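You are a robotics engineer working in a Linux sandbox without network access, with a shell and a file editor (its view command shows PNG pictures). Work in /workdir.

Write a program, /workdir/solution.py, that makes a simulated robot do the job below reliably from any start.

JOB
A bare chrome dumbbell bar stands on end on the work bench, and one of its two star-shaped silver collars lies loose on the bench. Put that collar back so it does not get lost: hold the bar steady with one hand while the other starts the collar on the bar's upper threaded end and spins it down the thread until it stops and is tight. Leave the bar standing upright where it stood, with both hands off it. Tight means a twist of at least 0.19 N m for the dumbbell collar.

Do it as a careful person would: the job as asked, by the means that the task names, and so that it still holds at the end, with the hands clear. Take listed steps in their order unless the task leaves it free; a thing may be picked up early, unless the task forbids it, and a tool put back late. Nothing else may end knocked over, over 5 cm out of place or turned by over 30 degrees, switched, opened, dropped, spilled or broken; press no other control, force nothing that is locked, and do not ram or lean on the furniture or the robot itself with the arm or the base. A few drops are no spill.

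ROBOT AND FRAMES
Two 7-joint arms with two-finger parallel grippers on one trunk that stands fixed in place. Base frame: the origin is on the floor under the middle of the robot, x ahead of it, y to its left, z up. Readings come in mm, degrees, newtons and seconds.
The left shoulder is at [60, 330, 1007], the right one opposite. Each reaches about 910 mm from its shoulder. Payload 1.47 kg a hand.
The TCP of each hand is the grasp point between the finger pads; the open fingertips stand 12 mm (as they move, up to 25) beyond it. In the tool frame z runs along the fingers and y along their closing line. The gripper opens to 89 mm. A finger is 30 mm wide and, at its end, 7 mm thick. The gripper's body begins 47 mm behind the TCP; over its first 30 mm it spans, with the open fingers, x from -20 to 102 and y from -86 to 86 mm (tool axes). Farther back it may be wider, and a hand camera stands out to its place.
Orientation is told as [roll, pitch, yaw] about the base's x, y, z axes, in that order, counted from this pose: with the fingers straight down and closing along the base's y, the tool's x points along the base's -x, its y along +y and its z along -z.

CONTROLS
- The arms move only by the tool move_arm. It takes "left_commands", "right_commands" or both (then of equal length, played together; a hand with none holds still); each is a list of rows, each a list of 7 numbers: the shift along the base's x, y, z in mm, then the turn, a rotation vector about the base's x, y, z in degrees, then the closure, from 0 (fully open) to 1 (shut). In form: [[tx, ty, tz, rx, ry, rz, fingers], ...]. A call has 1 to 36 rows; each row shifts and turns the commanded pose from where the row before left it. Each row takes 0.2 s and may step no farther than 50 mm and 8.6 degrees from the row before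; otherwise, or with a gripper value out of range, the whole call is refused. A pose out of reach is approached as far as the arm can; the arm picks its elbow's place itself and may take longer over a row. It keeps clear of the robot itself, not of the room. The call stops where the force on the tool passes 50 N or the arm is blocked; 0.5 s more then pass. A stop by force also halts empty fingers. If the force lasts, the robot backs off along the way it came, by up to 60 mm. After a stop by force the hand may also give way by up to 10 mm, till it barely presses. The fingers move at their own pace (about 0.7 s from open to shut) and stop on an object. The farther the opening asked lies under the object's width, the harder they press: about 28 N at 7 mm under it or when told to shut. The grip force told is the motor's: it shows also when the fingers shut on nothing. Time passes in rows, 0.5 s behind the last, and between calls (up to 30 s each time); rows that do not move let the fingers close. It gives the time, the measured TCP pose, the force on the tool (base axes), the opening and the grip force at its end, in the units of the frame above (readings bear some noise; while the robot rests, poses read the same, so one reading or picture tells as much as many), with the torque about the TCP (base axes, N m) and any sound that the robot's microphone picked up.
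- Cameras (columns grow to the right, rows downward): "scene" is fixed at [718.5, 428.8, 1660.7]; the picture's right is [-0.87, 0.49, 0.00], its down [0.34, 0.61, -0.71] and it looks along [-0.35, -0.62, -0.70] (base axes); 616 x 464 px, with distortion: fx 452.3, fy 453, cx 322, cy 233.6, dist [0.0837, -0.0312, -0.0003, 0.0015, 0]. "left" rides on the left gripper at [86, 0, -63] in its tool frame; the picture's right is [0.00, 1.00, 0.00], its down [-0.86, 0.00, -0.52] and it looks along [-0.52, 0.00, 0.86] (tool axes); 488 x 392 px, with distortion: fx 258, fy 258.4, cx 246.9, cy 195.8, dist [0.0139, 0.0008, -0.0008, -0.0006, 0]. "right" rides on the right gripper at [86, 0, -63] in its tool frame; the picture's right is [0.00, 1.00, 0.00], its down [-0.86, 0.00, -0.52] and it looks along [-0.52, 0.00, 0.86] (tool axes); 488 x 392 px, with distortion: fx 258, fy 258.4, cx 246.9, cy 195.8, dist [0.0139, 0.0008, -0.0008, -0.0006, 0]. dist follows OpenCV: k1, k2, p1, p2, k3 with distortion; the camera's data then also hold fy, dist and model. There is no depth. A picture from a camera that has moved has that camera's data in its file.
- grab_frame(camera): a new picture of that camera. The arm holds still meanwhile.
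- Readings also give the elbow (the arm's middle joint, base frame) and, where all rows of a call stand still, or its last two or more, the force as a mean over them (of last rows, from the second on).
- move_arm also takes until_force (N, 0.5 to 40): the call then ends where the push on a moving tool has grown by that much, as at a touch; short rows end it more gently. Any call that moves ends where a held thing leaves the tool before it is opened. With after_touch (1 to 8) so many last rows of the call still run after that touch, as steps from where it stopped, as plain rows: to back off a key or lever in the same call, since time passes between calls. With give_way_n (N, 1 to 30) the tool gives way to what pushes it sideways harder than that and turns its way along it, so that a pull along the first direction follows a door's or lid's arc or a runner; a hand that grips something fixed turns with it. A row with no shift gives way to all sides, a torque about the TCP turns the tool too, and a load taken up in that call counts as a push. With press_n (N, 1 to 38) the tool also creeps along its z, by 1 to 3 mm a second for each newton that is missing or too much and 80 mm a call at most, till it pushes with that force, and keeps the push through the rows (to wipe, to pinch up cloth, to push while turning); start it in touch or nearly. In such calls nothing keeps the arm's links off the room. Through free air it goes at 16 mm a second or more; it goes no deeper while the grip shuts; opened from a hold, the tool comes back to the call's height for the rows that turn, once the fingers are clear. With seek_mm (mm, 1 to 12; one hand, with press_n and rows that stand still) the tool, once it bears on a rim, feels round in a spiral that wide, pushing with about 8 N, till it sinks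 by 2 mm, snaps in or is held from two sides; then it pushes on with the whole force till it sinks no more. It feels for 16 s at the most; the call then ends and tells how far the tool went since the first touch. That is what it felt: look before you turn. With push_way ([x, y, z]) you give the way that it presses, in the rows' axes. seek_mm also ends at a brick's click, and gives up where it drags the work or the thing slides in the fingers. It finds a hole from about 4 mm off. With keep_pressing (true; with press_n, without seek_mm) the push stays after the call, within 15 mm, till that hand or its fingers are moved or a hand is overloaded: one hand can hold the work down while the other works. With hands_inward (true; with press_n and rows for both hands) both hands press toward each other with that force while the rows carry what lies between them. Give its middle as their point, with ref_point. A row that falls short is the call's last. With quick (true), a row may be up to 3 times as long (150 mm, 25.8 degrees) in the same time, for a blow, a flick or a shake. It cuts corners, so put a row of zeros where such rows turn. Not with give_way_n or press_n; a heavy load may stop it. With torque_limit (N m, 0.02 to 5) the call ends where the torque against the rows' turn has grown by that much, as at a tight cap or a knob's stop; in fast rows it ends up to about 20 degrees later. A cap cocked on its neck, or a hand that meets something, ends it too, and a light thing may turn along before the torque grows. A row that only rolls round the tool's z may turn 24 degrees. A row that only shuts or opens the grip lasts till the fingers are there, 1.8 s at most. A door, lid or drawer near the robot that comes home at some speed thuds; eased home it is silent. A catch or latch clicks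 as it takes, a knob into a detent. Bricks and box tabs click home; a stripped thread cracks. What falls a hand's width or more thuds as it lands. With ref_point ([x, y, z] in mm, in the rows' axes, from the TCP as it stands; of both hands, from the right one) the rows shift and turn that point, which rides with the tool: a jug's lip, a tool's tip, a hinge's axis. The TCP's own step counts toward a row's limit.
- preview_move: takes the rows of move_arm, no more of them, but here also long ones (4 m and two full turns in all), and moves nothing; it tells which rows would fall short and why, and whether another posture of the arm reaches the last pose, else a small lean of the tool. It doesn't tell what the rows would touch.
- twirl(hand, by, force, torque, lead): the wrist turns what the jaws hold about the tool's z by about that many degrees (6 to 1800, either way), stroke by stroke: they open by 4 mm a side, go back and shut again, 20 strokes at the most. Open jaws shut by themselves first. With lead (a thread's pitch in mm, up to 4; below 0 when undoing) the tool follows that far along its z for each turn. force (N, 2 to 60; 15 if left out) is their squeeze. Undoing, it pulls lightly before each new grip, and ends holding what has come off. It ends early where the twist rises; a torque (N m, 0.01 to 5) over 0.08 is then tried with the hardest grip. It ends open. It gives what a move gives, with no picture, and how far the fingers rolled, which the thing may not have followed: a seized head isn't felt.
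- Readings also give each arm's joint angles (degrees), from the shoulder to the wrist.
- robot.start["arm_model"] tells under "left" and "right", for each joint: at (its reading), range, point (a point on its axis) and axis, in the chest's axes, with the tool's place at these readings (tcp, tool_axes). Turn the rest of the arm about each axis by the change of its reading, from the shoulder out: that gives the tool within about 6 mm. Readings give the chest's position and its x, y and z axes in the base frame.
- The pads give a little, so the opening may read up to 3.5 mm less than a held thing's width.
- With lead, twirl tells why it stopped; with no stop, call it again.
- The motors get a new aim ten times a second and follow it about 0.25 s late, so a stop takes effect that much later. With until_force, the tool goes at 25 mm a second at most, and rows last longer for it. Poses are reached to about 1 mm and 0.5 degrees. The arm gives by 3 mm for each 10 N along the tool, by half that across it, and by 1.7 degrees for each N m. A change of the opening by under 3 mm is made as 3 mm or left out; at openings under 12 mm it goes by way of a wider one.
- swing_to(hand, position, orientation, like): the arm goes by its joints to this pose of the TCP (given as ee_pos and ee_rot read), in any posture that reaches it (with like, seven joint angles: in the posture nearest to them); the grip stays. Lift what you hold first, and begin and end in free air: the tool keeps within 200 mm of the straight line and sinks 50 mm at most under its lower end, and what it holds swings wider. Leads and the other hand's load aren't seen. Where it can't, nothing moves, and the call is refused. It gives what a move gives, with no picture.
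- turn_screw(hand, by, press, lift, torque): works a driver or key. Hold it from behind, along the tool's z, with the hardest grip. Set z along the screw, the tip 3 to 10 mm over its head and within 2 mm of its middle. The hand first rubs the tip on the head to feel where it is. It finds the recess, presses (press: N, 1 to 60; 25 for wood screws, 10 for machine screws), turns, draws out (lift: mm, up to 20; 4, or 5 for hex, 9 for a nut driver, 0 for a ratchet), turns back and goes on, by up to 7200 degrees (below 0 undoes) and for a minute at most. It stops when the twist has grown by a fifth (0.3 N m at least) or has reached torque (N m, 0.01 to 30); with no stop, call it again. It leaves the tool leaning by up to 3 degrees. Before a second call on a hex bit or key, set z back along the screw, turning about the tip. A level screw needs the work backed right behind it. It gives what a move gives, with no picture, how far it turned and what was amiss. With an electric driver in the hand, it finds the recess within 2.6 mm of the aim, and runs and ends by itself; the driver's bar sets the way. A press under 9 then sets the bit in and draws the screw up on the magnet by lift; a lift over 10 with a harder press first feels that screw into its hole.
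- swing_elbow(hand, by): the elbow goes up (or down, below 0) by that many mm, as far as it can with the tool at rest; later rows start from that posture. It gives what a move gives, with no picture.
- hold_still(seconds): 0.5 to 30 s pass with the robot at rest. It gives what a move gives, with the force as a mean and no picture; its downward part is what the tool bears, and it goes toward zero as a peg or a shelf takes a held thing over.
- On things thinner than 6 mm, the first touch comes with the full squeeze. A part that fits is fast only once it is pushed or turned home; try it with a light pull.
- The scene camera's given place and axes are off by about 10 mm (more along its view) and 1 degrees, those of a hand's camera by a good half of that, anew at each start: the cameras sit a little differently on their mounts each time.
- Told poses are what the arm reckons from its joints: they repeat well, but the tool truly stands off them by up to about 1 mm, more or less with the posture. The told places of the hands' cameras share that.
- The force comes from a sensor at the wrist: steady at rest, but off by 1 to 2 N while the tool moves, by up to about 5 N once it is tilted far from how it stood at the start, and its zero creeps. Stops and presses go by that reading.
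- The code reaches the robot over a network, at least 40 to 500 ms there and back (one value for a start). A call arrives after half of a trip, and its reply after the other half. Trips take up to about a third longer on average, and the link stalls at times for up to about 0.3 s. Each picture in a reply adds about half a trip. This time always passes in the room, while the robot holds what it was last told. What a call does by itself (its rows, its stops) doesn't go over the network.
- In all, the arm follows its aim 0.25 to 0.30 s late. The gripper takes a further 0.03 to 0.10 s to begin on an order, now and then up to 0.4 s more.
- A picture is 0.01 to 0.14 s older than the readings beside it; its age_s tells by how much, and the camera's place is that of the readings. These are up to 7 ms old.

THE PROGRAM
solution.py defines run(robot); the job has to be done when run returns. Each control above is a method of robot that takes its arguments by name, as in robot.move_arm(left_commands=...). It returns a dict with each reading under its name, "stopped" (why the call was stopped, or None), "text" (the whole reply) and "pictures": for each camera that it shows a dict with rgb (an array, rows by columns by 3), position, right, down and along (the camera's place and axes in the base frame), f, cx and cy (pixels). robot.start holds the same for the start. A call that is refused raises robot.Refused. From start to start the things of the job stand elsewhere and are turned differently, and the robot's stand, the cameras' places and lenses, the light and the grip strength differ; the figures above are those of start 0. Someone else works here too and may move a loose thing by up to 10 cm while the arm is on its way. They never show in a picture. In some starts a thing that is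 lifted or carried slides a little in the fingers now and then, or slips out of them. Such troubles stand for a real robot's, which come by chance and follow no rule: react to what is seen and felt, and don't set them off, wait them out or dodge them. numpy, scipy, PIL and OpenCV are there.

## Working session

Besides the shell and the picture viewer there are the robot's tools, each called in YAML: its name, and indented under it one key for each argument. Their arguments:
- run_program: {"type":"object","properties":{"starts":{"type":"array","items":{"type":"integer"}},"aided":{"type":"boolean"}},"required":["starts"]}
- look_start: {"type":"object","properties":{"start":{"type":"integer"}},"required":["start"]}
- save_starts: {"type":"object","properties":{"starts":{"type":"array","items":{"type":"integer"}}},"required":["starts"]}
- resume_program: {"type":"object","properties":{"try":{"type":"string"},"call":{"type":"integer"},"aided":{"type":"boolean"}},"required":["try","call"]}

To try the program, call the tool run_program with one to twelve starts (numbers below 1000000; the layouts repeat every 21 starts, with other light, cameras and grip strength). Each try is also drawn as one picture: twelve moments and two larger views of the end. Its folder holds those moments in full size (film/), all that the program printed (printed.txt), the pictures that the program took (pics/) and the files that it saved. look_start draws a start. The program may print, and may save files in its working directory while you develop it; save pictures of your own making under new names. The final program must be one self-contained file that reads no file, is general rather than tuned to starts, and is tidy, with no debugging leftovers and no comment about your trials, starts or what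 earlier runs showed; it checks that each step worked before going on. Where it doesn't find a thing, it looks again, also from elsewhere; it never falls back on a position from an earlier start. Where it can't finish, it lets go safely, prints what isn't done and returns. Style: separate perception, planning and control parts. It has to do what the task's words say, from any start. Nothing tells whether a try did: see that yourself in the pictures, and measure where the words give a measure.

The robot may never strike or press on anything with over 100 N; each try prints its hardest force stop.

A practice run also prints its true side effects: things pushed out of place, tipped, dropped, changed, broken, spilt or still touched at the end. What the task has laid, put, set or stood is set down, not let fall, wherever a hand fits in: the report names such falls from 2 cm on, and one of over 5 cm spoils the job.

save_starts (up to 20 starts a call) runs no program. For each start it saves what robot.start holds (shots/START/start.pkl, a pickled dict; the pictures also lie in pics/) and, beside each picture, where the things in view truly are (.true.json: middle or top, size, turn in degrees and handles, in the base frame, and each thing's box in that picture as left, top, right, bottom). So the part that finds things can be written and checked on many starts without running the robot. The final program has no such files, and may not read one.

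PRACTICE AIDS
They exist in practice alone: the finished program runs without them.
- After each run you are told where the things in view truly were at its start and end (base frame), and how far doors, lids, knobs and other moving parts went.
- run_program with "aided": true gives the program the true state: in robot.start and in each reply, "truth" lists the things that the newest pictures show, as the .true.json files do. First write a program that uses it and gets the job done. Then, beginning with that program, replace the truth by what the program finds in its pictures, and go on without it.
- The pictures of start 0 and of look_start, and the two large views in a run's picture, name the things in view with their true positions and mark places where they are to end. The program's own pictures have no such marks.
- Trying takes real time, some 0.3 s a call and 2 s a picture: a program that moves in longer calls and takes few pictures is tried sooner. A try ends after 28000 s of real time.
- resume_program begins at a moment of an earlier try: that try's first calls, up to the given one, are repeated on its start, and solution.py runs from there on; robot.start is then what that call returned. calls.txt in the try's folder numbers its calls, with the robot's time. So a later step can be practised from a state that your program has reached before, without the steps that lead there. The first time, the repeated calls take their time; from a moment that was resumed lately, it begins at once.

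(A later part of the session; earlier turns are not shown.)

View /workdir/dev/hleft.png

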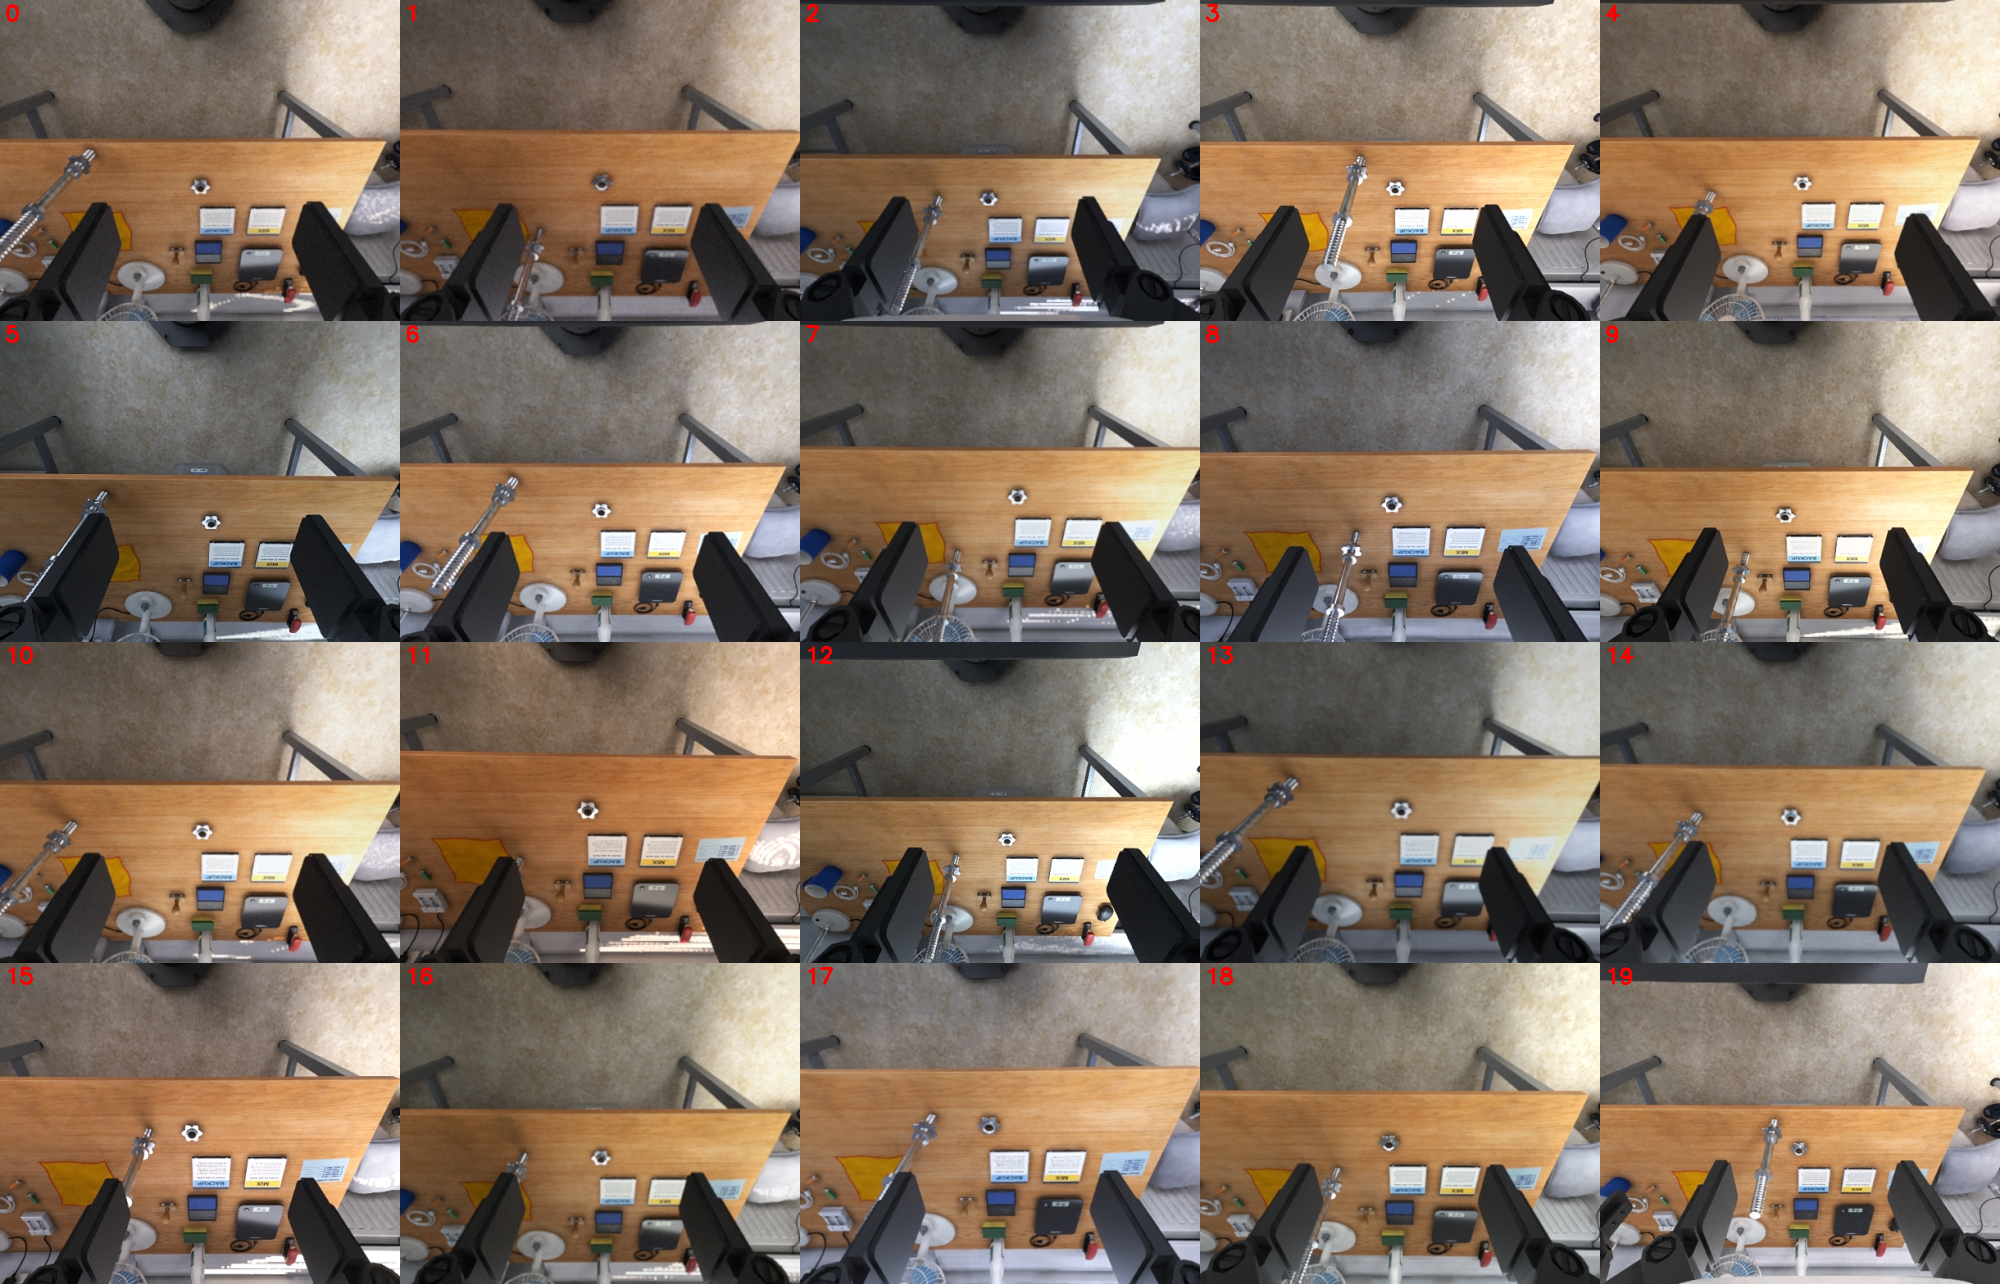

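View /workdir/dev/z.png

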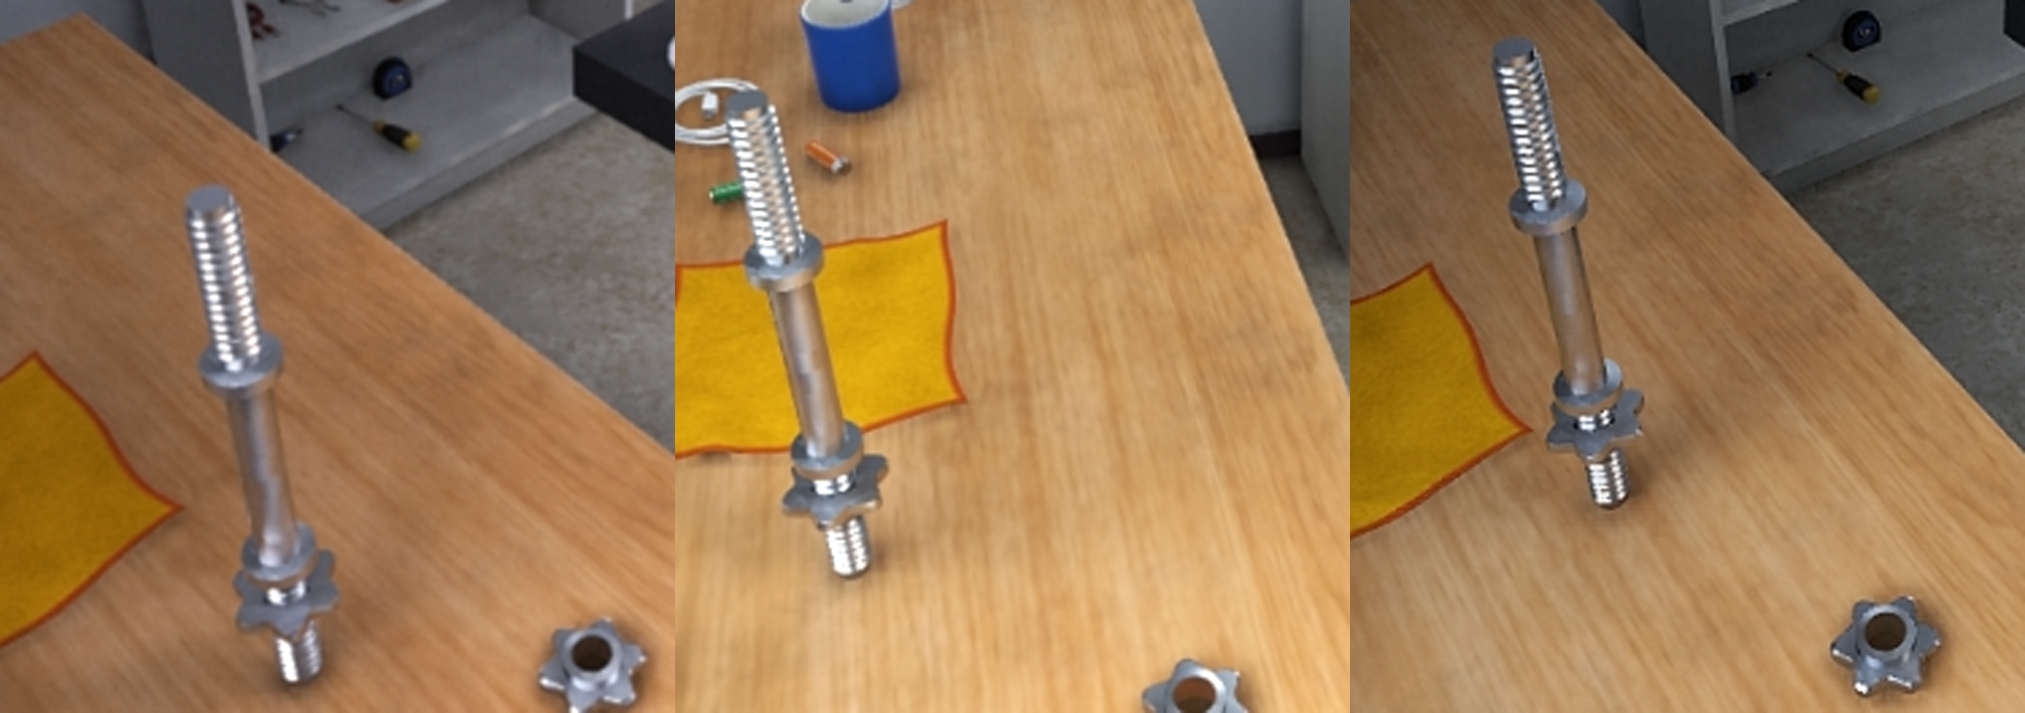

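```bash
cd /workdir; cat > dev/kin.py <<'EOF'
import numpy as np, pickle
from scipy.spatial.transform import Rotation as Rot
R0=np.diag([-1.,1.,-1.])
def rpy2R(r): return Rot.from_euler('xyz',r,degrees=True).as_matrix()@R0
def R2rpy(R): return Rot.from_matrix(R@R0).as_euler('xyz',degrees=True)
def rod(a,t):
    K=np.array([[0,-a[2],a[1]],[a[2],0,-a[0]],[-a[1],a[0],0]])
    return np.eye(3)+np.sin(t)*K+(1-np.cos(t))*K@K
class Kin:
    def __init__(s,start,hand):
        m=start['arm_model'][hand]; c=np.array(start['chest position'])
        s.at=np.array(m['at']); s.rng=np.array(m['range']); s.pt=np.array(m['point'])+c
        s.ax=np.array(m['axis']); s.ax/=np.linalg.norm(s.ax,axis=1)[:,None]
        s.tcp=np.array(m['tcp'])+c; s.R=np.array(m['tool_axes']).T
    def fk(s,q):
        R=np.eye(3); t=np.zeros(3); P=[];A=[]
        for i in range(7):
            P.append(R@s.pt[i]+t); A.append(R@s.ax[i])
            r=rod(s.ax[i],np.radians(q[i]-s.at[i]))
            t=t+R@(s.pt[i]-r@s.pt[i]); R=R@r
        return R@s.tcp+t,R@s.R,np.array(P),np.array(A)
    def ik(s,p,R,q0,it=80,margin=4):
        q=np.array(q0,float)
        for k in range(it):
            x,Rx,P,A=s.fk(q)
            e=np.r_[p-x,200*Rot.from_matrix(R@Rx.T).as_rotvec()]
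            if np.linalg.norm(e)<0.05: break
            J=np.vstack([np.cross(A,x-P).T,200*A.T])
            n=np.linalg.norm(e); 
            if n>80: e=e*80/n
            dq=J.T@np.linalg.solve(J@J.T+100*np.eye(6),e)
            q=np.clip(q+np.degrees(dq),s.rng[:,0]+margin,s.rng[:,1]-margin)
        return q,np.linalg.norm(e)
EOF
python3 -c "
import sys; sys.path.insert(0,'dev')
from kin import *
np.set_printoptions(precision=1,suppress=True)
s=pickle.load(open('shots/0/start.pkl','rb'))
for h in ['left','right']:
    k=Kin(s,h)
    x,R,P,A=k.fk(np.zeros(7)); print(h,x,R,P,A,sep='\n')
    for i in range(1,5):
        s2=pickle.load(open(f'shots/{i}/start.pkl','rb'))
        print(k.fk(s2[h+'_joint angles'])[0],s2[h+'_ee_pos'],s2[h+'_joint angles'])
"
```

```text
left
[ -41.   329.9 1889.3]
[[-1.  0. -0.]
 [-0. -1.  0.]
 [-0.  0.  1.]]
[[  60.1  330.  1007.1]
 [  60.1  330.  1007.1]
 [  60.1  330.  1300.1]
 [ 112.6  330.1 1300.1]
 [  35.1  330.  1642.6]
 [  35.1  330.  1642.6]
 [ -41.   330.  1739.5]]
[[ 0.  0. -1.]
 [ 0.  1.  0.]
 [ 0.  0. -1.]
 [-0.  1. -0.]
 [ 0.  0. -1.]
 [-0.  1. -0.]
 [ 0. -0. -1.]]
[ 359.6  155.4 1230.8] [359.8, 155.2, 1230.9] [59.9, -18.3, -21.2, 89.4, -6.9, 107.7, -142.4]
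[ 307.    93.8 1262.4] [306.5, 93.4, 1262.4] [41.6, -13.8, 1.6, 80.8, 0.4, 113.1, -136.6]
[ 300.4  112.2 1268.8] [300.3, 112.3, 1269.0] [40.1, -16.1, 1.5, 81.6, 0.4, 114.6, -138.3]
[ 303.3  102.7 1294.3] [303.3, 103.1, 1294.1] [37.7, -10.7, 4.1, 71.1, 0.9, 119.6, -137.9]
right
[ -40.8 -330.1 1889.3]
[[-1.  0.  0.]
 [-0. -1. -0.]
 [ 0. -0.  1.]]
[[  60.1 -330.  1007.1]
 [  60.1 -330.  1007.1]
 [  60.1 -330.  1300.1]
 [ 112.7 -330.  1300.1]
 [  35.1 -330.  1642.5]
 [  35.1 -330.  1642.5]
 [ -40.9 -330.  1739.5]]
[[ 0.  0.  1.]
 [-0.  1.  0.]
 [ 0. -0.  1.]
 [-0.  1. -0.]
 [ 0.  0.  1.]
 [-0.  1.  0.]
 [ 0. -0.  1.]]
[ 284.5 -147.2 1294.2] [284.1, -147.6, 1294.4] [48.2, -18.7, -5.7, 78.3, -2.1, 120.3, -138.3]
[ 341.5 -192.4 1231.4] [341.3, -192.2, 1231.0] [69.1, -27.0, -26.5, 94.0, -12.3, 110.0, -139.2]
[ 297.4 -119.2 1286.2] [297.4, -119.5, 1285.8] [39.3, -15.0, 1.6, 77.0, 0.5, 117.9, -138.9]
[ 239.  -562.8 1301.2] [239.1, -562.8, 1301.4] [-58.1, -16.6, 3.7, 75.0, 1.2, 121.7, 126.3]
```

look_start:
  start: 19

```text
t: 0.0
left_ee_pos: [274.0, 166.1, 1304.7]
left_ee_rot: [0.0, 0.1, 0.0]
left_ft_force: [0.0, 0.0, 0.0]
left_ft_torque: [0.0, 0.0, 0.0]
left_finger_gap: 88.8
left_grasp_force: 0.0
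left_joint angles: [39.5, -20.1, -1.2, 77.1, -0.5, 123.0, -141.9]
left_elbow: [21.0, 363.9, 1299.9]
right_ee_pos: [382.1, -85.9, 1230.5]
right_ee_rot: [0.0, -0.1, 0.0]
right_ft_force: [0.0, 0.0, 0.0]
right_ft_torque: [0.0, 0.0, 0.0]
right_finger_gap: 88.8
right_grasp_force: 0.1
right_joint angles: [44.7, -5.8, -6.7, 78.9, -0.7, 106.8, -142.2]
right_elbow: [80.1, -319.1, 1304.1]
chest position: [0.1, -0.0, 1007.0]
chest axes: [[1.0, 0.0, 0.0], [0.0, 1.0, 0.0], [0.0, 0.0, 1.0]]
pictures: runs/003_start19/pics/000_scene.png, runs/003_start19/pics/000_right.png, runs/003_start19/pics/000_left.png
```

View /workdir/runs/003_start19/pics/000_scene.png

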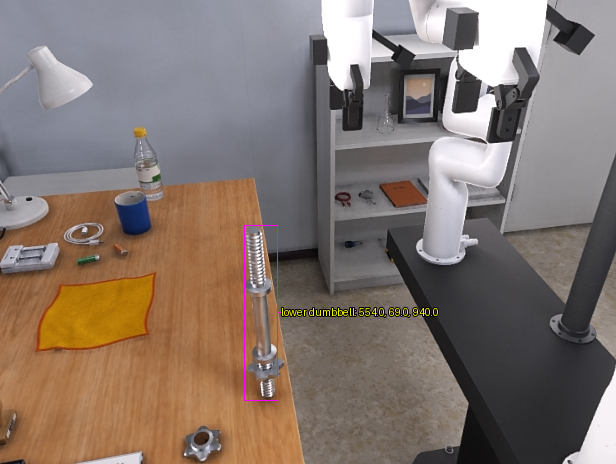

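```bash
cd /workdir; ls -R runs | head -30; cat > dev/camu.py <<'EOF'
import numpy as np, cv2
def project(pic,P):
    P=np.asarray(P,float); d=P-pic['position']
    z=d@pic['along']; x=d@pic['right']/z; y=d@pic['down']/z
    k1,k2,p1,p2,k3=pic['dist']; r2=x*x+y*y; k=1+k1*r2+k2*r2**2+k3*r2**3
    xd=x*k+2*p1*x*y+p2*(r2+2*x*x); yd=y*k+p1*(r2+2*y*y)+2*p2*x*y
    return np.stack([pic['f']*xd+pic['cx'],pic['fy']*yd+pic['cy']],-1)
def ortho(pic,z,x0,x1,y0,y1,res):
    X,Y=np.meshgrid(np.arange(x0,x1,res),np.arange(y0,y1,res),indexing='ij')
    uv=project(pic,np.stack([X,Y,np.full_like(X,z,dtype=float)],-1)).astype(np.float32)
    return cv2.remap(pic['rgb'],uv[...,0],uv[...,1],cv2.INTER_CUBIC)
EOF
python3 -c "
import sys,pickle; sys.path.insert(0,'dev')
from camu import *
ims=[]
for i in range(21):
    s=pickle.load(open(f'shots/{i}/start.pkl','rb'))
    im=ortho(s['pictures']['left'],765,480,780,-50,250,1.)[:,:,::-1].copy()
    for k in range(0,300,50):
        im[k,::4]=(255,0,0); im[::4,k]=(255,0,0)
    cv2.putText(im,str(i),(5,20),0,0.7,(0,0,255),2)
    ims.append(im)
cv2.imwrite('dev/z.png',np.vstack([np.hstack(ims[r*7:r*7+7]) for r in range(3)]))
"
```

```text
runs:
003_start19

runs/003_start19:
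pics

runs/003_start19/pics:
000_left.json
000_left.png
000_right.json
000_right.png
000_scene.json
000_scene.png
```

View /workdir/dev/z.png

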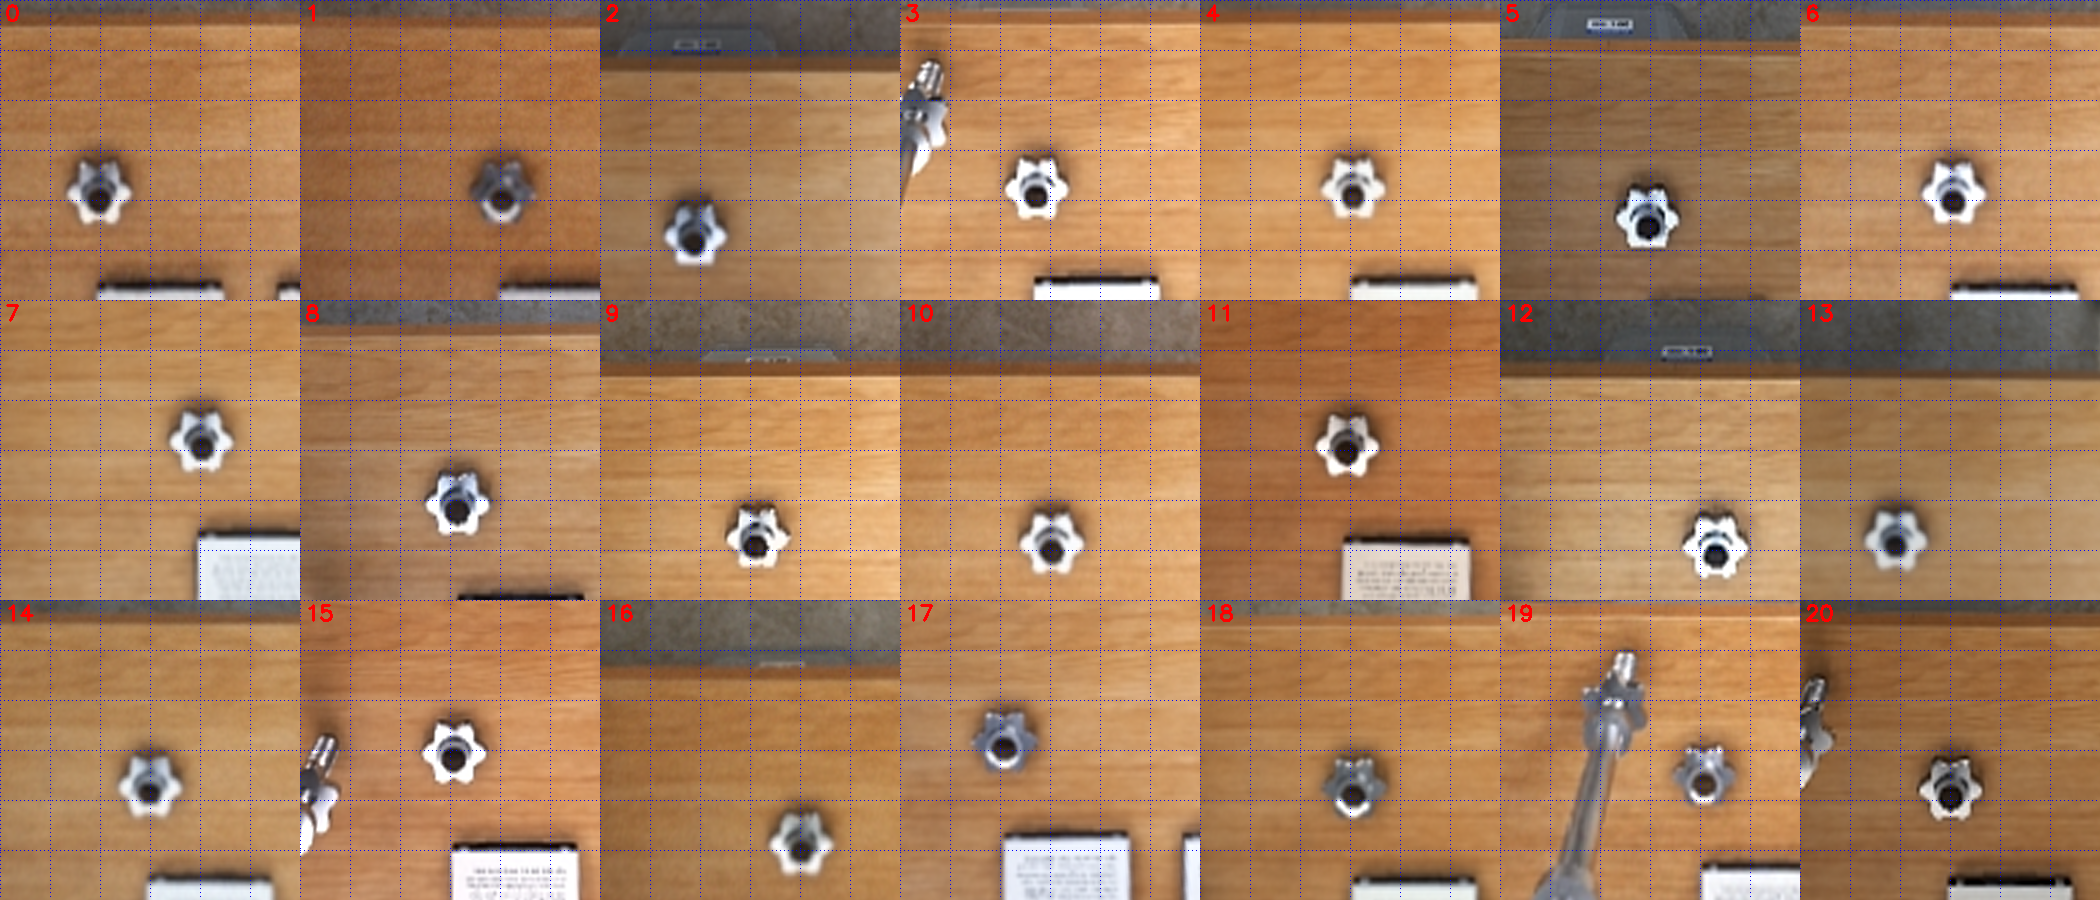

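```bash
cd /workdir; cat > dev/lib.py <<'EOF'
import numpy as np, pickle, sys
sys.path.insert(0,'/workdir/dev')
from kin import *
from camu import *
np.set_printoptions(precision=2,suppress=True,linewidth=200)
def frame(z,y):
    z=np.array(z,float); z/=np.linalg.norm(z); y=np.array(y,float); y-=z*(y@z); y/=np.linalg.norm(y)
    return np.column_stack([np.cross(y,z),y,z])
def Rz(d): return Rot.from_euler('z',d,degrees=True).as_matrix()
def Ry(d): return Rot.from_euler('y',d,degrees=True).as_matrix()
class Bot:
    def __init__(s,robot):
        s.r=robot; s.last=robot.start; s.n=0
        s.grip={h:0. for h in ('left','right')}
        s.kin={h:Kin(pickle.load(open('/workdir/shots/0/start.pkl','rb')),h) for h in ('left','right')}
    def p(s,h): return np.array(s.last[h+'_ee_pos'])
    def R(s,h): return rpy2R(s.last[h+'_ee_rot'])
    def q(s,h): return np.array(s.last[h+'_joint angles'])
    def F(s,h): return np.array(s.last[h+'_ft_force'])
    def T(s,h): return np.array(s.last[h+'_ft_torque'])
    def show(s,tag='',hs=('left','right')):
        r=s.last
        for h in hs:
            print(f"{tag:10s} t={r['t']} {h[0]} p={r[h+'_ee_pos']} rot={r[h+'_ee_rot']} F={r[h+'_ft_force']} T={r[h+'_ft_torque']} gap={r[h+'_finger_gap']} g={r[h+'_grasp_force']} q={r[h+'_joint angles']}")
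        if r.get('stopped'): print('   STOPPED',r['stopped'])
        ex=[l for l in r['text'].split('\n') if not l.startswith(('left_','right_','t:','chest'))]
        if ex: print('   ',ex)
        if 'truth' in r: print('    truth',r['truth'])
    def call(s,name,**k):
        r=getattr(s.r,name)(**k)
        if 'left_ee_pos' in r: s.last=r
        return r
    def rows(s,h,rows,**k):
        return s.call('move_arm',**{h+'_commands':[[float(v) for v in r] for r in rows]},**k)
    def rel(s,h,d=(0,0,0),w=(0,0,0),step=30,astep=8,pad=0,**k):
        d=np.array(d,float); w=np.array(w,float)
        n=int(max(1,np.ceil(np.linalg.norm(d)/step),np.ceil(np.linalg.norm(w)/astep)))
        rows=[list(d/n)+list(w/n)+[s.grip[h]]]*n+[[0]*6+[s.grip[h]]]*pad
        for i in range(0,len(rows),36):
            r=s.rows(h,rows[i:i+36],**k)
            if r['stopped']: break
        return r
    def go(s,h,p,R=None,**k):
        w=np.zeros(3) if R is None else Rot.from_matrix(R@s.R(h).T).as_rotvec(degrees=True)
        return s.rel(h,np.array(p)-s.p(h),w,**k)
    def gap(s,h,g,n=1):
        s.grip[h]=float(np.clip(1-g/89,0,1))
        return s.rows(h,[[0]*6+[s.grip[h]]]*n)
    def swing(s,h,p,R,like=None):
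        k={} if like is None else {'like':[float(v) for v in like]}
        return s.call('swing_to',hand=h,position=[float(v) for v in p],orientation=[float(v) for v in R2rpy(R)],**k)
    def snap(s,cam,name):
        r=s.r.grab_frame(camera=cam)
        pic=r['pictures'][cam]
        pickle.dump({'pic':pic,'state':{k:v for k,v in s.last.items() if k!='pictures'}},open(name+'.pkl','wb'))
        return pic
EOF
cat > solution.py <<'EOF'
import sys
sys.path.insert(0,'/workdir/dev')
from lib import *
def run(robot):
    b=Bot(robot); b.show('start')
    bar=np.array([554.,69,760])
    r=b.go('right',[330,-250,1200]); b.show('r'); print(r['text'], r['pictures'].keys())
    a=np.array([np.cos(np.radians(50)),np.sin(np.radians(50)),0]); R=frame(a,np.cross([0,0,1],a))
    b.go('right',bar-a*250+[0,0,200],R); b.show('r2')
    b.snap('right','r1')
    b.go('right',bar-a*150+[0,0,200],R); b.show('r2')
    b.snap('right','r2')
    b.go('right',bar-a*100+[0,0,290],R); b.show('r2')
    b.snap('right','r3')
    b.go('right',bar-a*150+[0,0,200],R); b.show('r2')
    b.go('left',[480,260,1150],rpy2R([0,0,0])); b.show('l')
    b.go('left',[620,220,950],rpy2R([0,0,-30])); b.show('l')
    b.snap('left','l1')
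    b.go('left',[655,170,850],rpy2R([0,0,-30])); b.show('l')
    b.snap('left','l2')
    b.snap('scene','s1')
EOF
```

```text
(no output)
```

run_program:
  starts: [19]
  aided: true

```text
start 19: the program ran to its end; ended at 20 s after 14 calls; force stops 0; side effects: none; picture: runs/004_start19/film.png
truly, at the start (base frame, mm): lower dumbbell middle [554.0, 69.0, 940.0], turned 155.0 degrees
truly, at the end (base frame, mm): lower dumbbell middle [554.0, 69.0, 940.0], turned 155.0 degrees; dumbbell collar middle [670.0, 150.0, 769.0], turned 0.0 degrees; dumbbell collar middle [554.0, 69.0, 830.0], turned 155.0 degrees; backup disc case lid middle [830.0, 210.0, 770.0], turned to -0.0 degrees (shut 0.0, open 170.0); backup disc middle [828.0, 210.0, 765.0], turned -90.0 degrees; backup disc case middle [836.0, 210.0, 764.0], turned -90.0 degrees; ink pad middle [1015.0, 180.0, 768.0], turned -90.0 degrees; rubber stamp middle [1000.0, 50.0, 799.0], turned -90.0 degrees
truly, parts that move: backup disc case lid turns from 0 (shut) to 170 (open) degrees: -0 at the start, -0 to -0 on the way, -0 at the end; mix disc case lid turns from 0 (shut) to 170 (open) degrees: -0 at the start, -0 to -0 on the way, -0 at the end; kitchen scale tare button slides from 0 (shut) to 2 (open) mm: -0 at the start, -0 to -0 on the way, -0 at the end
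 [110.0, 144.0, 16.0], 'yaw': -90.0, 'tilt': 0, 'foot_top_z': [760.0, 776.0]}, {'name': 'rubber stamp', 'centre': [1000.0, 50.0, 799.0], 'size': [62.0, 32.0, 78.0], 'yaw': -90.0, 'tilt': 0, 'foot_top_z': [760.0, 838.0], 'handles': [[1000.0, 50.0, 821.0]]}]
l          t=19.0 l p=[655.3, 170.2, 849.9] rot=[0.0, 0.1, -29.6] F=[0.2, -0.1, 0.3] T=[0.01, 0.03, 0.0] gap=88.8 g=0.1 q=[152.6, -54.6, -116.9, 84.8, -50.0, 71.7, -167.6]
l          t=19.0 r p=[457.2, -46.1, 959.9] rot=[-89.1, -89.8, 138.9] F=[-0.1, 0.1, 0.1] T=[-0.01, -0.03, -0.03] gap=88.8 g=0.0 q=[102.9, -113.4, -104.3, 147.5, -175.4, 24.2, -121.5]
    ["left joints allow a turn about the tool's z of: [10.0, -360.0]"]
    truth [{'name': 'lower dumbbell', 'centre': [554.0, 69.0, 940.0], 'size': [42.0, 42.0, 360.0], 'yaw': 155.0, 'tilt': 0, 'foot_top_z': [760.0, 1120.0]}, {'name': 'dumbbell collar', 'centre': [670.0, 150.0, 769.0], 'size': [60.0, 60.0, 18.0], 'yaw': 0.0, 'tilt': 0, 'foot_top_z': [760.0, 778.0]}, {'name': 'dumbbell collar', 'centre': [554.0, 69.0, 830.0], 'size': [60.0, 60.0, 18.0], 'yaw': 155.0, 'tilt': 0, 'foot_top_z': [821.0, 839.0]}, {'name': 'backup disc case lid', 'centre': [830.0, 210.0, 770.0], 'handles': [[768.0, 210.0, 770.0]], 'moves': 'turns', 'axis': [0.0, 1.0, 0.0], 'pivot': [894.0, 210.0, 770.0], 'now': -0.0, 'shut_open': [0.0, 170.0]}, {'name': 'backup disc case', 'centre': [836.0, 210.0, 764.0], 'size': [125.0, 142.0, 8.0], 'yaw': -90.0, 'tilt': 0, 'foot_top_z': [760.0, 768.0]}, {'name': 'mix disc case lid', 'centre': [832.0, 390.0, 770.0], 'handles': [[770.0, 390.0, 770.0]], 'moves': 'turns', 'axis': [0.0, 1.0, 0.0], 'pivot': [896.0, 390.0, 770.0], 'now': -0.0, 'shut_open': [0.0, 170.0]}, {'name': 'mix disc', 'centre': [830.0, 390.0, 765.0], 'size': [120.0, 120.0, 1.0], 'yaw': -90.0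, 'tilt': 0, 'foot_top_z': [764.0, 765.0]}, {'name': 'mix disc case', 'centre': [838.0, 390.0, 764.0], 'size': [125.0, 142.0, 8.0], 'yaw': -90.0, 'tilt': 0, 'foot_top_z': [760.0, 768.0]}, {'name': 'ink pad', 'centre': [1015.0, 180.0, 768.0], 'size': [110.0, 144.0, 16.0], 'yaw': -90.0, 'tilt': 0, 'foot_top_z': [760.0, 776.0]}, {'name': 'rubber stamp', 'centre': [1000.0, 50.0, 799.0], 'size': [62.0, 32.0, 78.0], 'yaw': -90.0, 'tilt': 0, 'foot_top_z': [760.0, 838.0], 'handles': [[1000.0, 50.0, 821.0]]}, {'name': 'kitchen scale tare button', 'centre': [1004.0, 345.0, 779.0], 'handles': [[1004.0, 345.0, 781.0]], 'moves': 'slides', 'axis': [0.0, 0.0, -1.0], 'now': -0.0, 'shut_open': [0.0, 2.0]}]
```

```bash
cd /workdir; ls -R runs/004_start19; cut -c1-260 runs/004_start19/printed.txt; cat runs/004_start19/calls.txt; ls
```

```text
runs/004_start19:
calls.txt
film
film.png
l1.pkl
l2.pkl
pics
printed.txt
r1.pkl
r2.pkl
r3.pkl
s1.pkl
solution.py

runs/004_start19/film:
00_0s.png
01_0s.png
02_6s.png
03_6s.png
04_11s.png
05_11s.png
06_17s.png
07_17s.png
08_19s.png
09_19s.png
10_20s.png
11_20s.png

runs/004_start19/pics:
000_left.json
000_left.png
000_right.json
000_right.png
000_scene.json
000_scene.png
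004_right.json
004_right.png
006_right.json
006_right.png
008_right.json
008_right.png
014_left.json
014_left.png
016_left.json
016_left.png
017_scene.json
017_scene.png
start      t=0.0 l p=[274.0, 166.1, 1304.7] rot=[0.0, 0.1, 0.0] F=[0.0, 0.0, 0.0] T=[0.0, 0.0, 0.0] gap=88.8 g=0.0 q=[39.5, -20.1, -1.2, 77.1, -0.5, 123.0, -141.9]
start      t=0.0 r p=[382.1, -85.9, 1230.5] rot=[0.0, -0.1, 0.0] F=[0.0, 0.0, 0.0] T=[0.0, 0.0, 0.0] gap=88.8 g=0.1 q=[44.7, -5.8, -6.7, 78.9, -0.7, 106.8, -142.2]
    truth [{'name': 'lower dumbbell', 'centre': [554.0, 69.0, 940.0], 'size': [42.0, 42.0, 360.0], 'yaw': 155.0, 'tilt': 0, 'foot_top_z': [760.0, 1120.0]}]
r          t=1.9 l p=[274.0, 166.1, 1304.7] rot=[0.0, 0.1, 0.0] F=[-0.1, -0.1, 0.1] T=[0.01, -0.01, 0.0] gap=88.8 g=0.0 q=[39.5, -20.1, -1.2, 77.1, -0.5, 123.0, -141.9]
r          t=1.9 r p=[329.7, -249.8, 1200.0] rot=[0.1, -0.1, 0.0] F=[-0.1, 0.2, -0.1] T=[-0.05, -0.02, 0.01] gap=88.8 g=0.0 q=[39.6, -32.6, -13.3, 106.3, -7.3, 105.3, -153.7]
    ["right joints allow a turn about the tool's z of: [360.0, -100.0]"]
    truth [{'name': 'lower dumbbell', 'centre': [554.0, 69.0, 940.0], 'size': [42.0, 42.0, 360.0], 'yaw': 155.0, 'tilt': 0, 'foot_top_z': [760.0, 1120.0]}]
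t: 1.9
left_ee_pos: [274.0, 166.1, 1304.7]
left_ee_rot: [0.0, 0.1, 0.0]
left_ft_force: [-0.1, -0.1, 0.1]
left_ft_torque: [0.01, -0.01, 0.0]
left_finger_gap: 88.8
left_grasp_force: 0.0
left_joint angles: [39.5, -20.1, -1.2, 77.1, -0.5, 123.0, -141.9]
left_elbow: [21.0, 363.9, 1299.9]
right_ee_pos: [329.7, -249.8, 1200.0]
right_ee_rot: [0.1, -0.1, 0.0]
right_ft_force: [-0.1, 0.2, -0.1]
right_ft_torque: [-0.05, -0.02, 0.01]
right_finger_gap: 88.8
right_grasp_force: 0.0
right_joint angles: [39.6, -32.6, -13.3, 106.3, -7.3, 105.3, -153.7]
right_elbow: [-20.9, -412.1, 1281.1]
right joints allow a turn about the tool's z of: [360.0, -100.0]
chest position: [-0.0, -0.0, 1007.0]
chest axes: [[1.0, 0.0, 0.0], [0.0, 1.0, 0.0], [0.0, 0.0, 1.0]] dict_keys([])
r2         t=6.2 l p=[274.0, 166.2, 1304.7] rot=[0.0, 0.1, 0.0] F=[-0.2, -0.2, 0.2] T=[0.02, -0.02, 0.0] gap=88.8 g=0.0 q=[39.5, -20.1, -1.2, 77.1, -0.5, 123.0, -141.9]
r2         t=6.2 r p=[393.6, -122.2, 959.7] rot=[-115.7, -89.8, 165.4] F=[0.1, -0.5, 0.4] T=[-0.04, -0.02, 0.05] gap=88.8 g=0.0 q=[75.0, -109.2, -118.4, 161.1, -164.9, 12.6, -138.6]
    ["right joints allow a turn about the tool's z of: [30.0, -50.0]"]
    truth [{'name': 'lower dumbbell', 'centre': [554.0, 69.0, 940.0], 'size': [42.0, 42.0, 360.0], 'yaw': 155.0, 'tilt': 0, 'foot_top_z': [760.0, 1120.0]}, {'name': 'dumbbell collar', 'centre': [554.0, 69.0, 830.0], 'size': [60.0, 60.0, 18.0], 'yaw': 155.0, 't
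r2         t=7.9 l p=[274.0, 166.1, 1304.7] rot=[0.0, 0.1, 0.0] F=[0.0, -0.1, -0.3] T=[0.01, 0.0, 0.0] gap=88.8 g=0.0 q=[39.5, -20.1, -1.2, 77.1, -0.5, 123.0, -141.9]
r2         t=7.9 r p=[458.4, -45.1, 960.5] rot=[44.8, -89.8, 5.5] F=[0.0, -0.3, 0.2] T=[-0.03, -0.02, 0.03] gap=88.8 g=0.0 q=[102.6, -115.7, -104.9, 147.2, -172.3, 24.0, -126.2]
    ["right joints allow a turn about the tool's z of: [300.0, -50.0]"]
    truth [{'name': 'lower dumbbell', 'centre': [554.0, 69.0, 940.0], 'size': [42.0, 42.0, 360.0], 'yaw': 155.0, 'tilt': 0, 'foot_top_z': [760.0, 1120.0]}, {'name': 'dumbbell collar', 'centre': [554.0, 69.0, 830.0], 'size': [60.0, 60.0, 18.0], 'yaw': 155.0, 't
r2         t=9.7 l p=[274.1, 166.1, 1304.7] rot=[0.0, 0.1, 0.0] F=[0.0, -0.1, -0.1] T=[0.01, 0.01, 0.0] gap=88.8 g=0.0 q=[39.5, -20.1, -1.2, 77.1, -0.5, 123.0, -141.9]
r2         t=9.7 r p=[489.0, -8.0, 1050.1] rot=[-69.3, -89.9, 119.1] F=[0.1, -0.3, 0.1] T=[-0.03, -0.03, 0.05] gap=88.8 g=0.0 q=[118.7, -100.9, -85.0, 141.4, -163.3, 31.5, -113.0]
    ["right joints allow a turn about the tool's z of: [300.0, -90.0]"]
    truth [{'name': 'lower dumbbell', 'centre': [554.0, 69.0, 940.0], 'size': [42.0, 42.0, 360.0], 'yaw': 155.0, 'tilt': 0, 'foot_top_z': [760.0, 1120.0]}, {'name': 'dumbbell collar', 'centre': [554.0, 69.0, 830.0], 'size': [60.0, 60.0, 18.0], 'yaw': 155.0, 't
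r2         t=11.4 l p=[273.9, 166.1, 1304.7] rot=[0.0, 0.1, 0.0] F=[0.0, 0.0, 0.1] T=[0.0, 0.0, -0.01] gap=88.8 g=0.0 q=[39.5, -20.1, -1.2, 77.1, -0.5, 123.0, -141.9]
r2         t=11.4 r p=[456.9, -46.0, 959.8] rot=[-105.5, -89.8, 155.3] F=[0.2, -0.2, 0.2] T=[-0.03, 0.0, 0.06] gap=88.8 g=0.1 q=[102.9, -113.5, -104.4, 147.6, -175.6, 24.1, -121.6]
    ["right joints allow a turn about the tool's z of: [300.0, -50.0]"]
    truth [{'name': 'lower dumbbell', 'centre': [554.0, 69.0, 940.0], 'size': [42.0, 42.0, 360.0], 'yaw': 155.0, 'tilt': 0, 'foot_top_z': [760.0, 1120.0]}, {'name': 'dumbbell collar', 'centre': [554.0, 69.0, 830.0], 'size': [60.0, 60.0, 18.0], 'yaw': 155.0, 't
l          t=14.2 l p=[480.8, 260.5, 1149.5] rot=[0.0, 0.2, 0.0] F=[0.0, -0.4, 0.2] T=[0.06, -0.01, 0.0] gap=88.8 g=0.0 q=[32.8, -8.4, -20.9, 95.3, -2.9, 92.7, -168.0]
l          t=14.2 r p=[457.2, -46.0, 959.9] rot=[-87.7, -89.8, 137.5] F=[-0.1, -0.1, 0.3] T=[-0.05, 0.0, -0.01] gap=88.8 g=0.0 q=[102.9, -113.4, -104.3, 147.6, -175.4, 24.2, -121.5]
    ["left joints allow a turn about the tool's z of: [10.0, -340.0]"]
    truth [{'name': 'lower dumbbell', 'centre': [554.0, 69.0, 940.0], 'size': [42.0, 42.0, 360.0], 'yaw': 155.0, 'tilt': 0, 'foot_top_z': [760.0, 1120.0]}, {'name': 'dumbbell collar', 'centre': [554.0, 69.0, 830.0], 'size': [60.0, 60.0, 18.0], 'yaw': 155.0, 't
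l          t=17.1 l p=[619.4, 219.5, 949.5] rot=[0.2, -0.1, -30.2] F=[0.1, -0.1, 0.3] T=[0.01, 0.02, -0.01] gap=88.8 g=0.0 q=[138.5, -41.8, -107.4, 91.7, -40.9, 77.0, -173.7]
l          t=17.1 r p=[457.2, -46.1, 959.9] rot=[-89.7, -89.8, 139.5] F=[-0.3, 0.2, 0.2] T=[-0.04, -0.01, -0.06] gap=88.8 g=0.0 q=[102.9, -113.4, -104.3, 147.5, -175.4, 24.2, -121.5]
    ["left joints allow a turn about the tool's z of: [10.0, -360.0]"]
    truth [{'name': 'lower dumbbell', 'centre': [554.0, 69.0, 940.0], 'size': [42.0, 42.0, 360.0], 'yaw': 155.0, 'tilt': 0, 'foot_top_z': [760.0, 1120.0]}, {'name': 'dumbbell collar', 'centre': [554.0, 69.0, 830.0], 'size': [60.0, 60.0, 18.0], 'yaw': 155.0, 't
l          t=19.0 l p=[655.3, 170.2, 849.9] rot=[0.0, 0.1, -29.6] F=[0.2, -0.1, 0.3] T=[0.01, 0.03, 0.0] gap=88.8 g=0.1 q=[152.6, -54.6, -116.9, 84.8, -50.0, 71.7, -167.6]
l          t=19.0 r p=[457.2, -46.1, 959.9] rot=[-89.1, -89.8, 138.9] F=[-0.1, 0.1, 0.1] T=[-0.01, -0.03, -0.03] gap=88.8 g=0.0 q=[102.9, -113.4, -104.3, 147.5, -175.4, 24.2, -121.5]
    ["left joints allow a turn about the tool's z of: [10.0, -360.0]"]
    truth [{'name': 'lower dumbbell', 'centre': [554.0, 69.0, 940.0], 'size': [42.0, 42.0, 360.0], 'yaw': 155.0, 'tilt': 0, 'foot_top_z': [760.0, 1120.0]}, {'name': 'dumbbell collar', 'centre': [670.0, 150.0, 769.0], 'size': [60.0, 60.0, 18.0], 'yaw': 0.0, 'ti
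1 1.9 s move_arm
2 6.2 s move_arm
3 6.3 s grab_frame
4 7.9 s move_arm
5 8.1 s grab_frame
6 9.7 s move_arm
7 9.8 s grab_frame
8 11.4 s move_arm
9 14.2 s move_arm
10 17.1 s move_arm
11 17.3 s grab_frame
12 19.0 s move_arm
13 19.1 s grab_frame
14 19.4 s grab_frame
dev
pics
runs
shots
solution.py
start0
```

View /workdir/runs/004_start19/film.png

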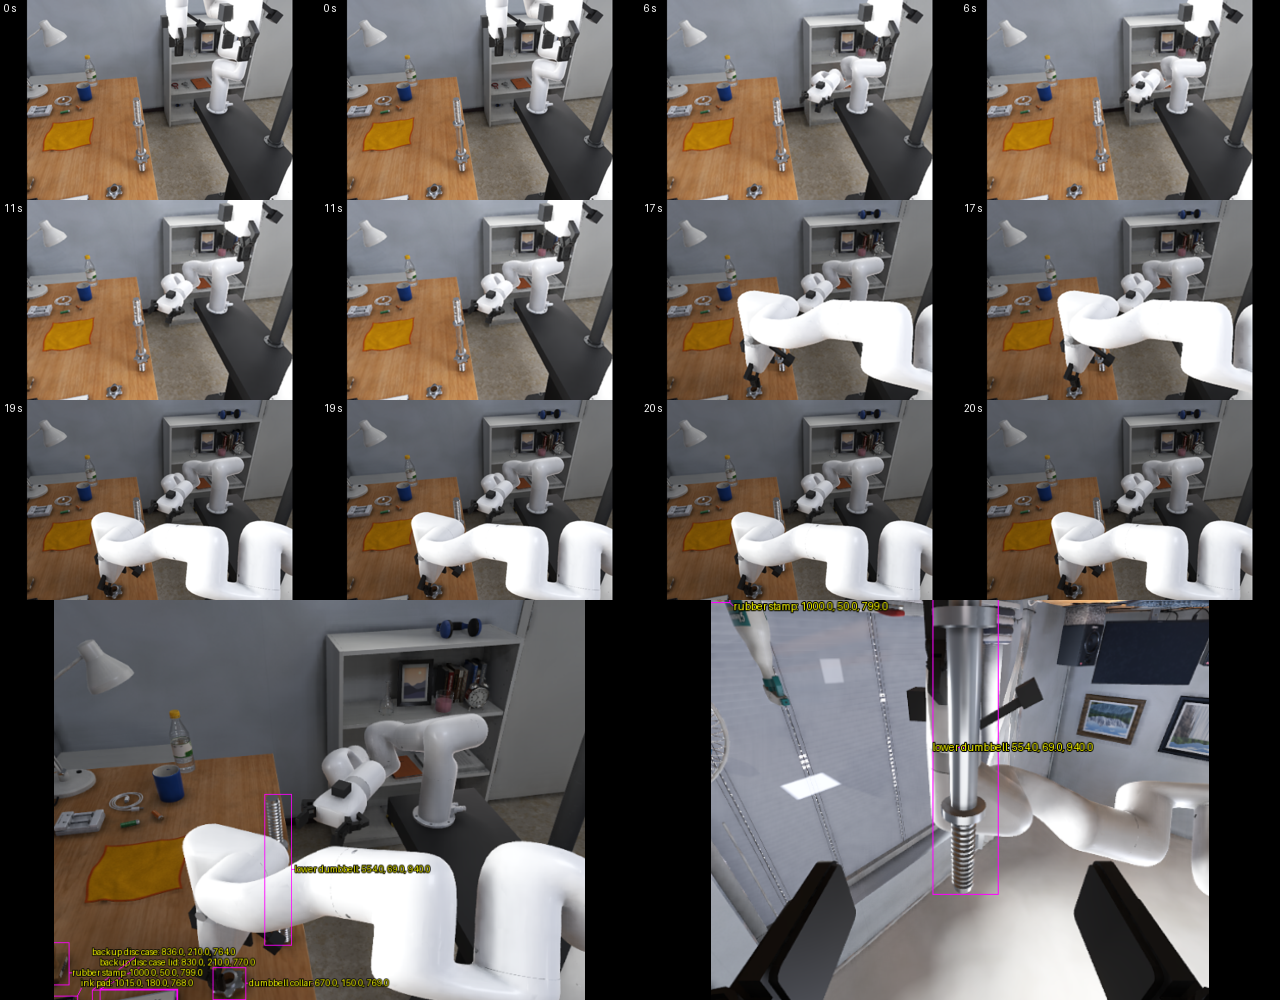

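```bash
cd /workdir; python3 -c "
import cv2,numpy as np
d='runs/004_start19/pics/'
ims=[cv2.resize(cv2.imread(d+n+'.png'),None,fx=2,fy=2,interpolation=cv2.INTER_CUBIC) for n in ['004_right','008_right','014_left','016_left']]
cv2.imwrite('dev/z.png',np.vstack([np.hstack(ims[:2]),np.hstack(ims[2:])]))
cv2.imwrite('dev/z2.png',cv2.resize(cv2.imread('runs/004_start19/film/04_11s.png'),None,fx=2,fy=2,interpolation=cv2.INTER_CUBIC))
"
```

```text
(no output)
```

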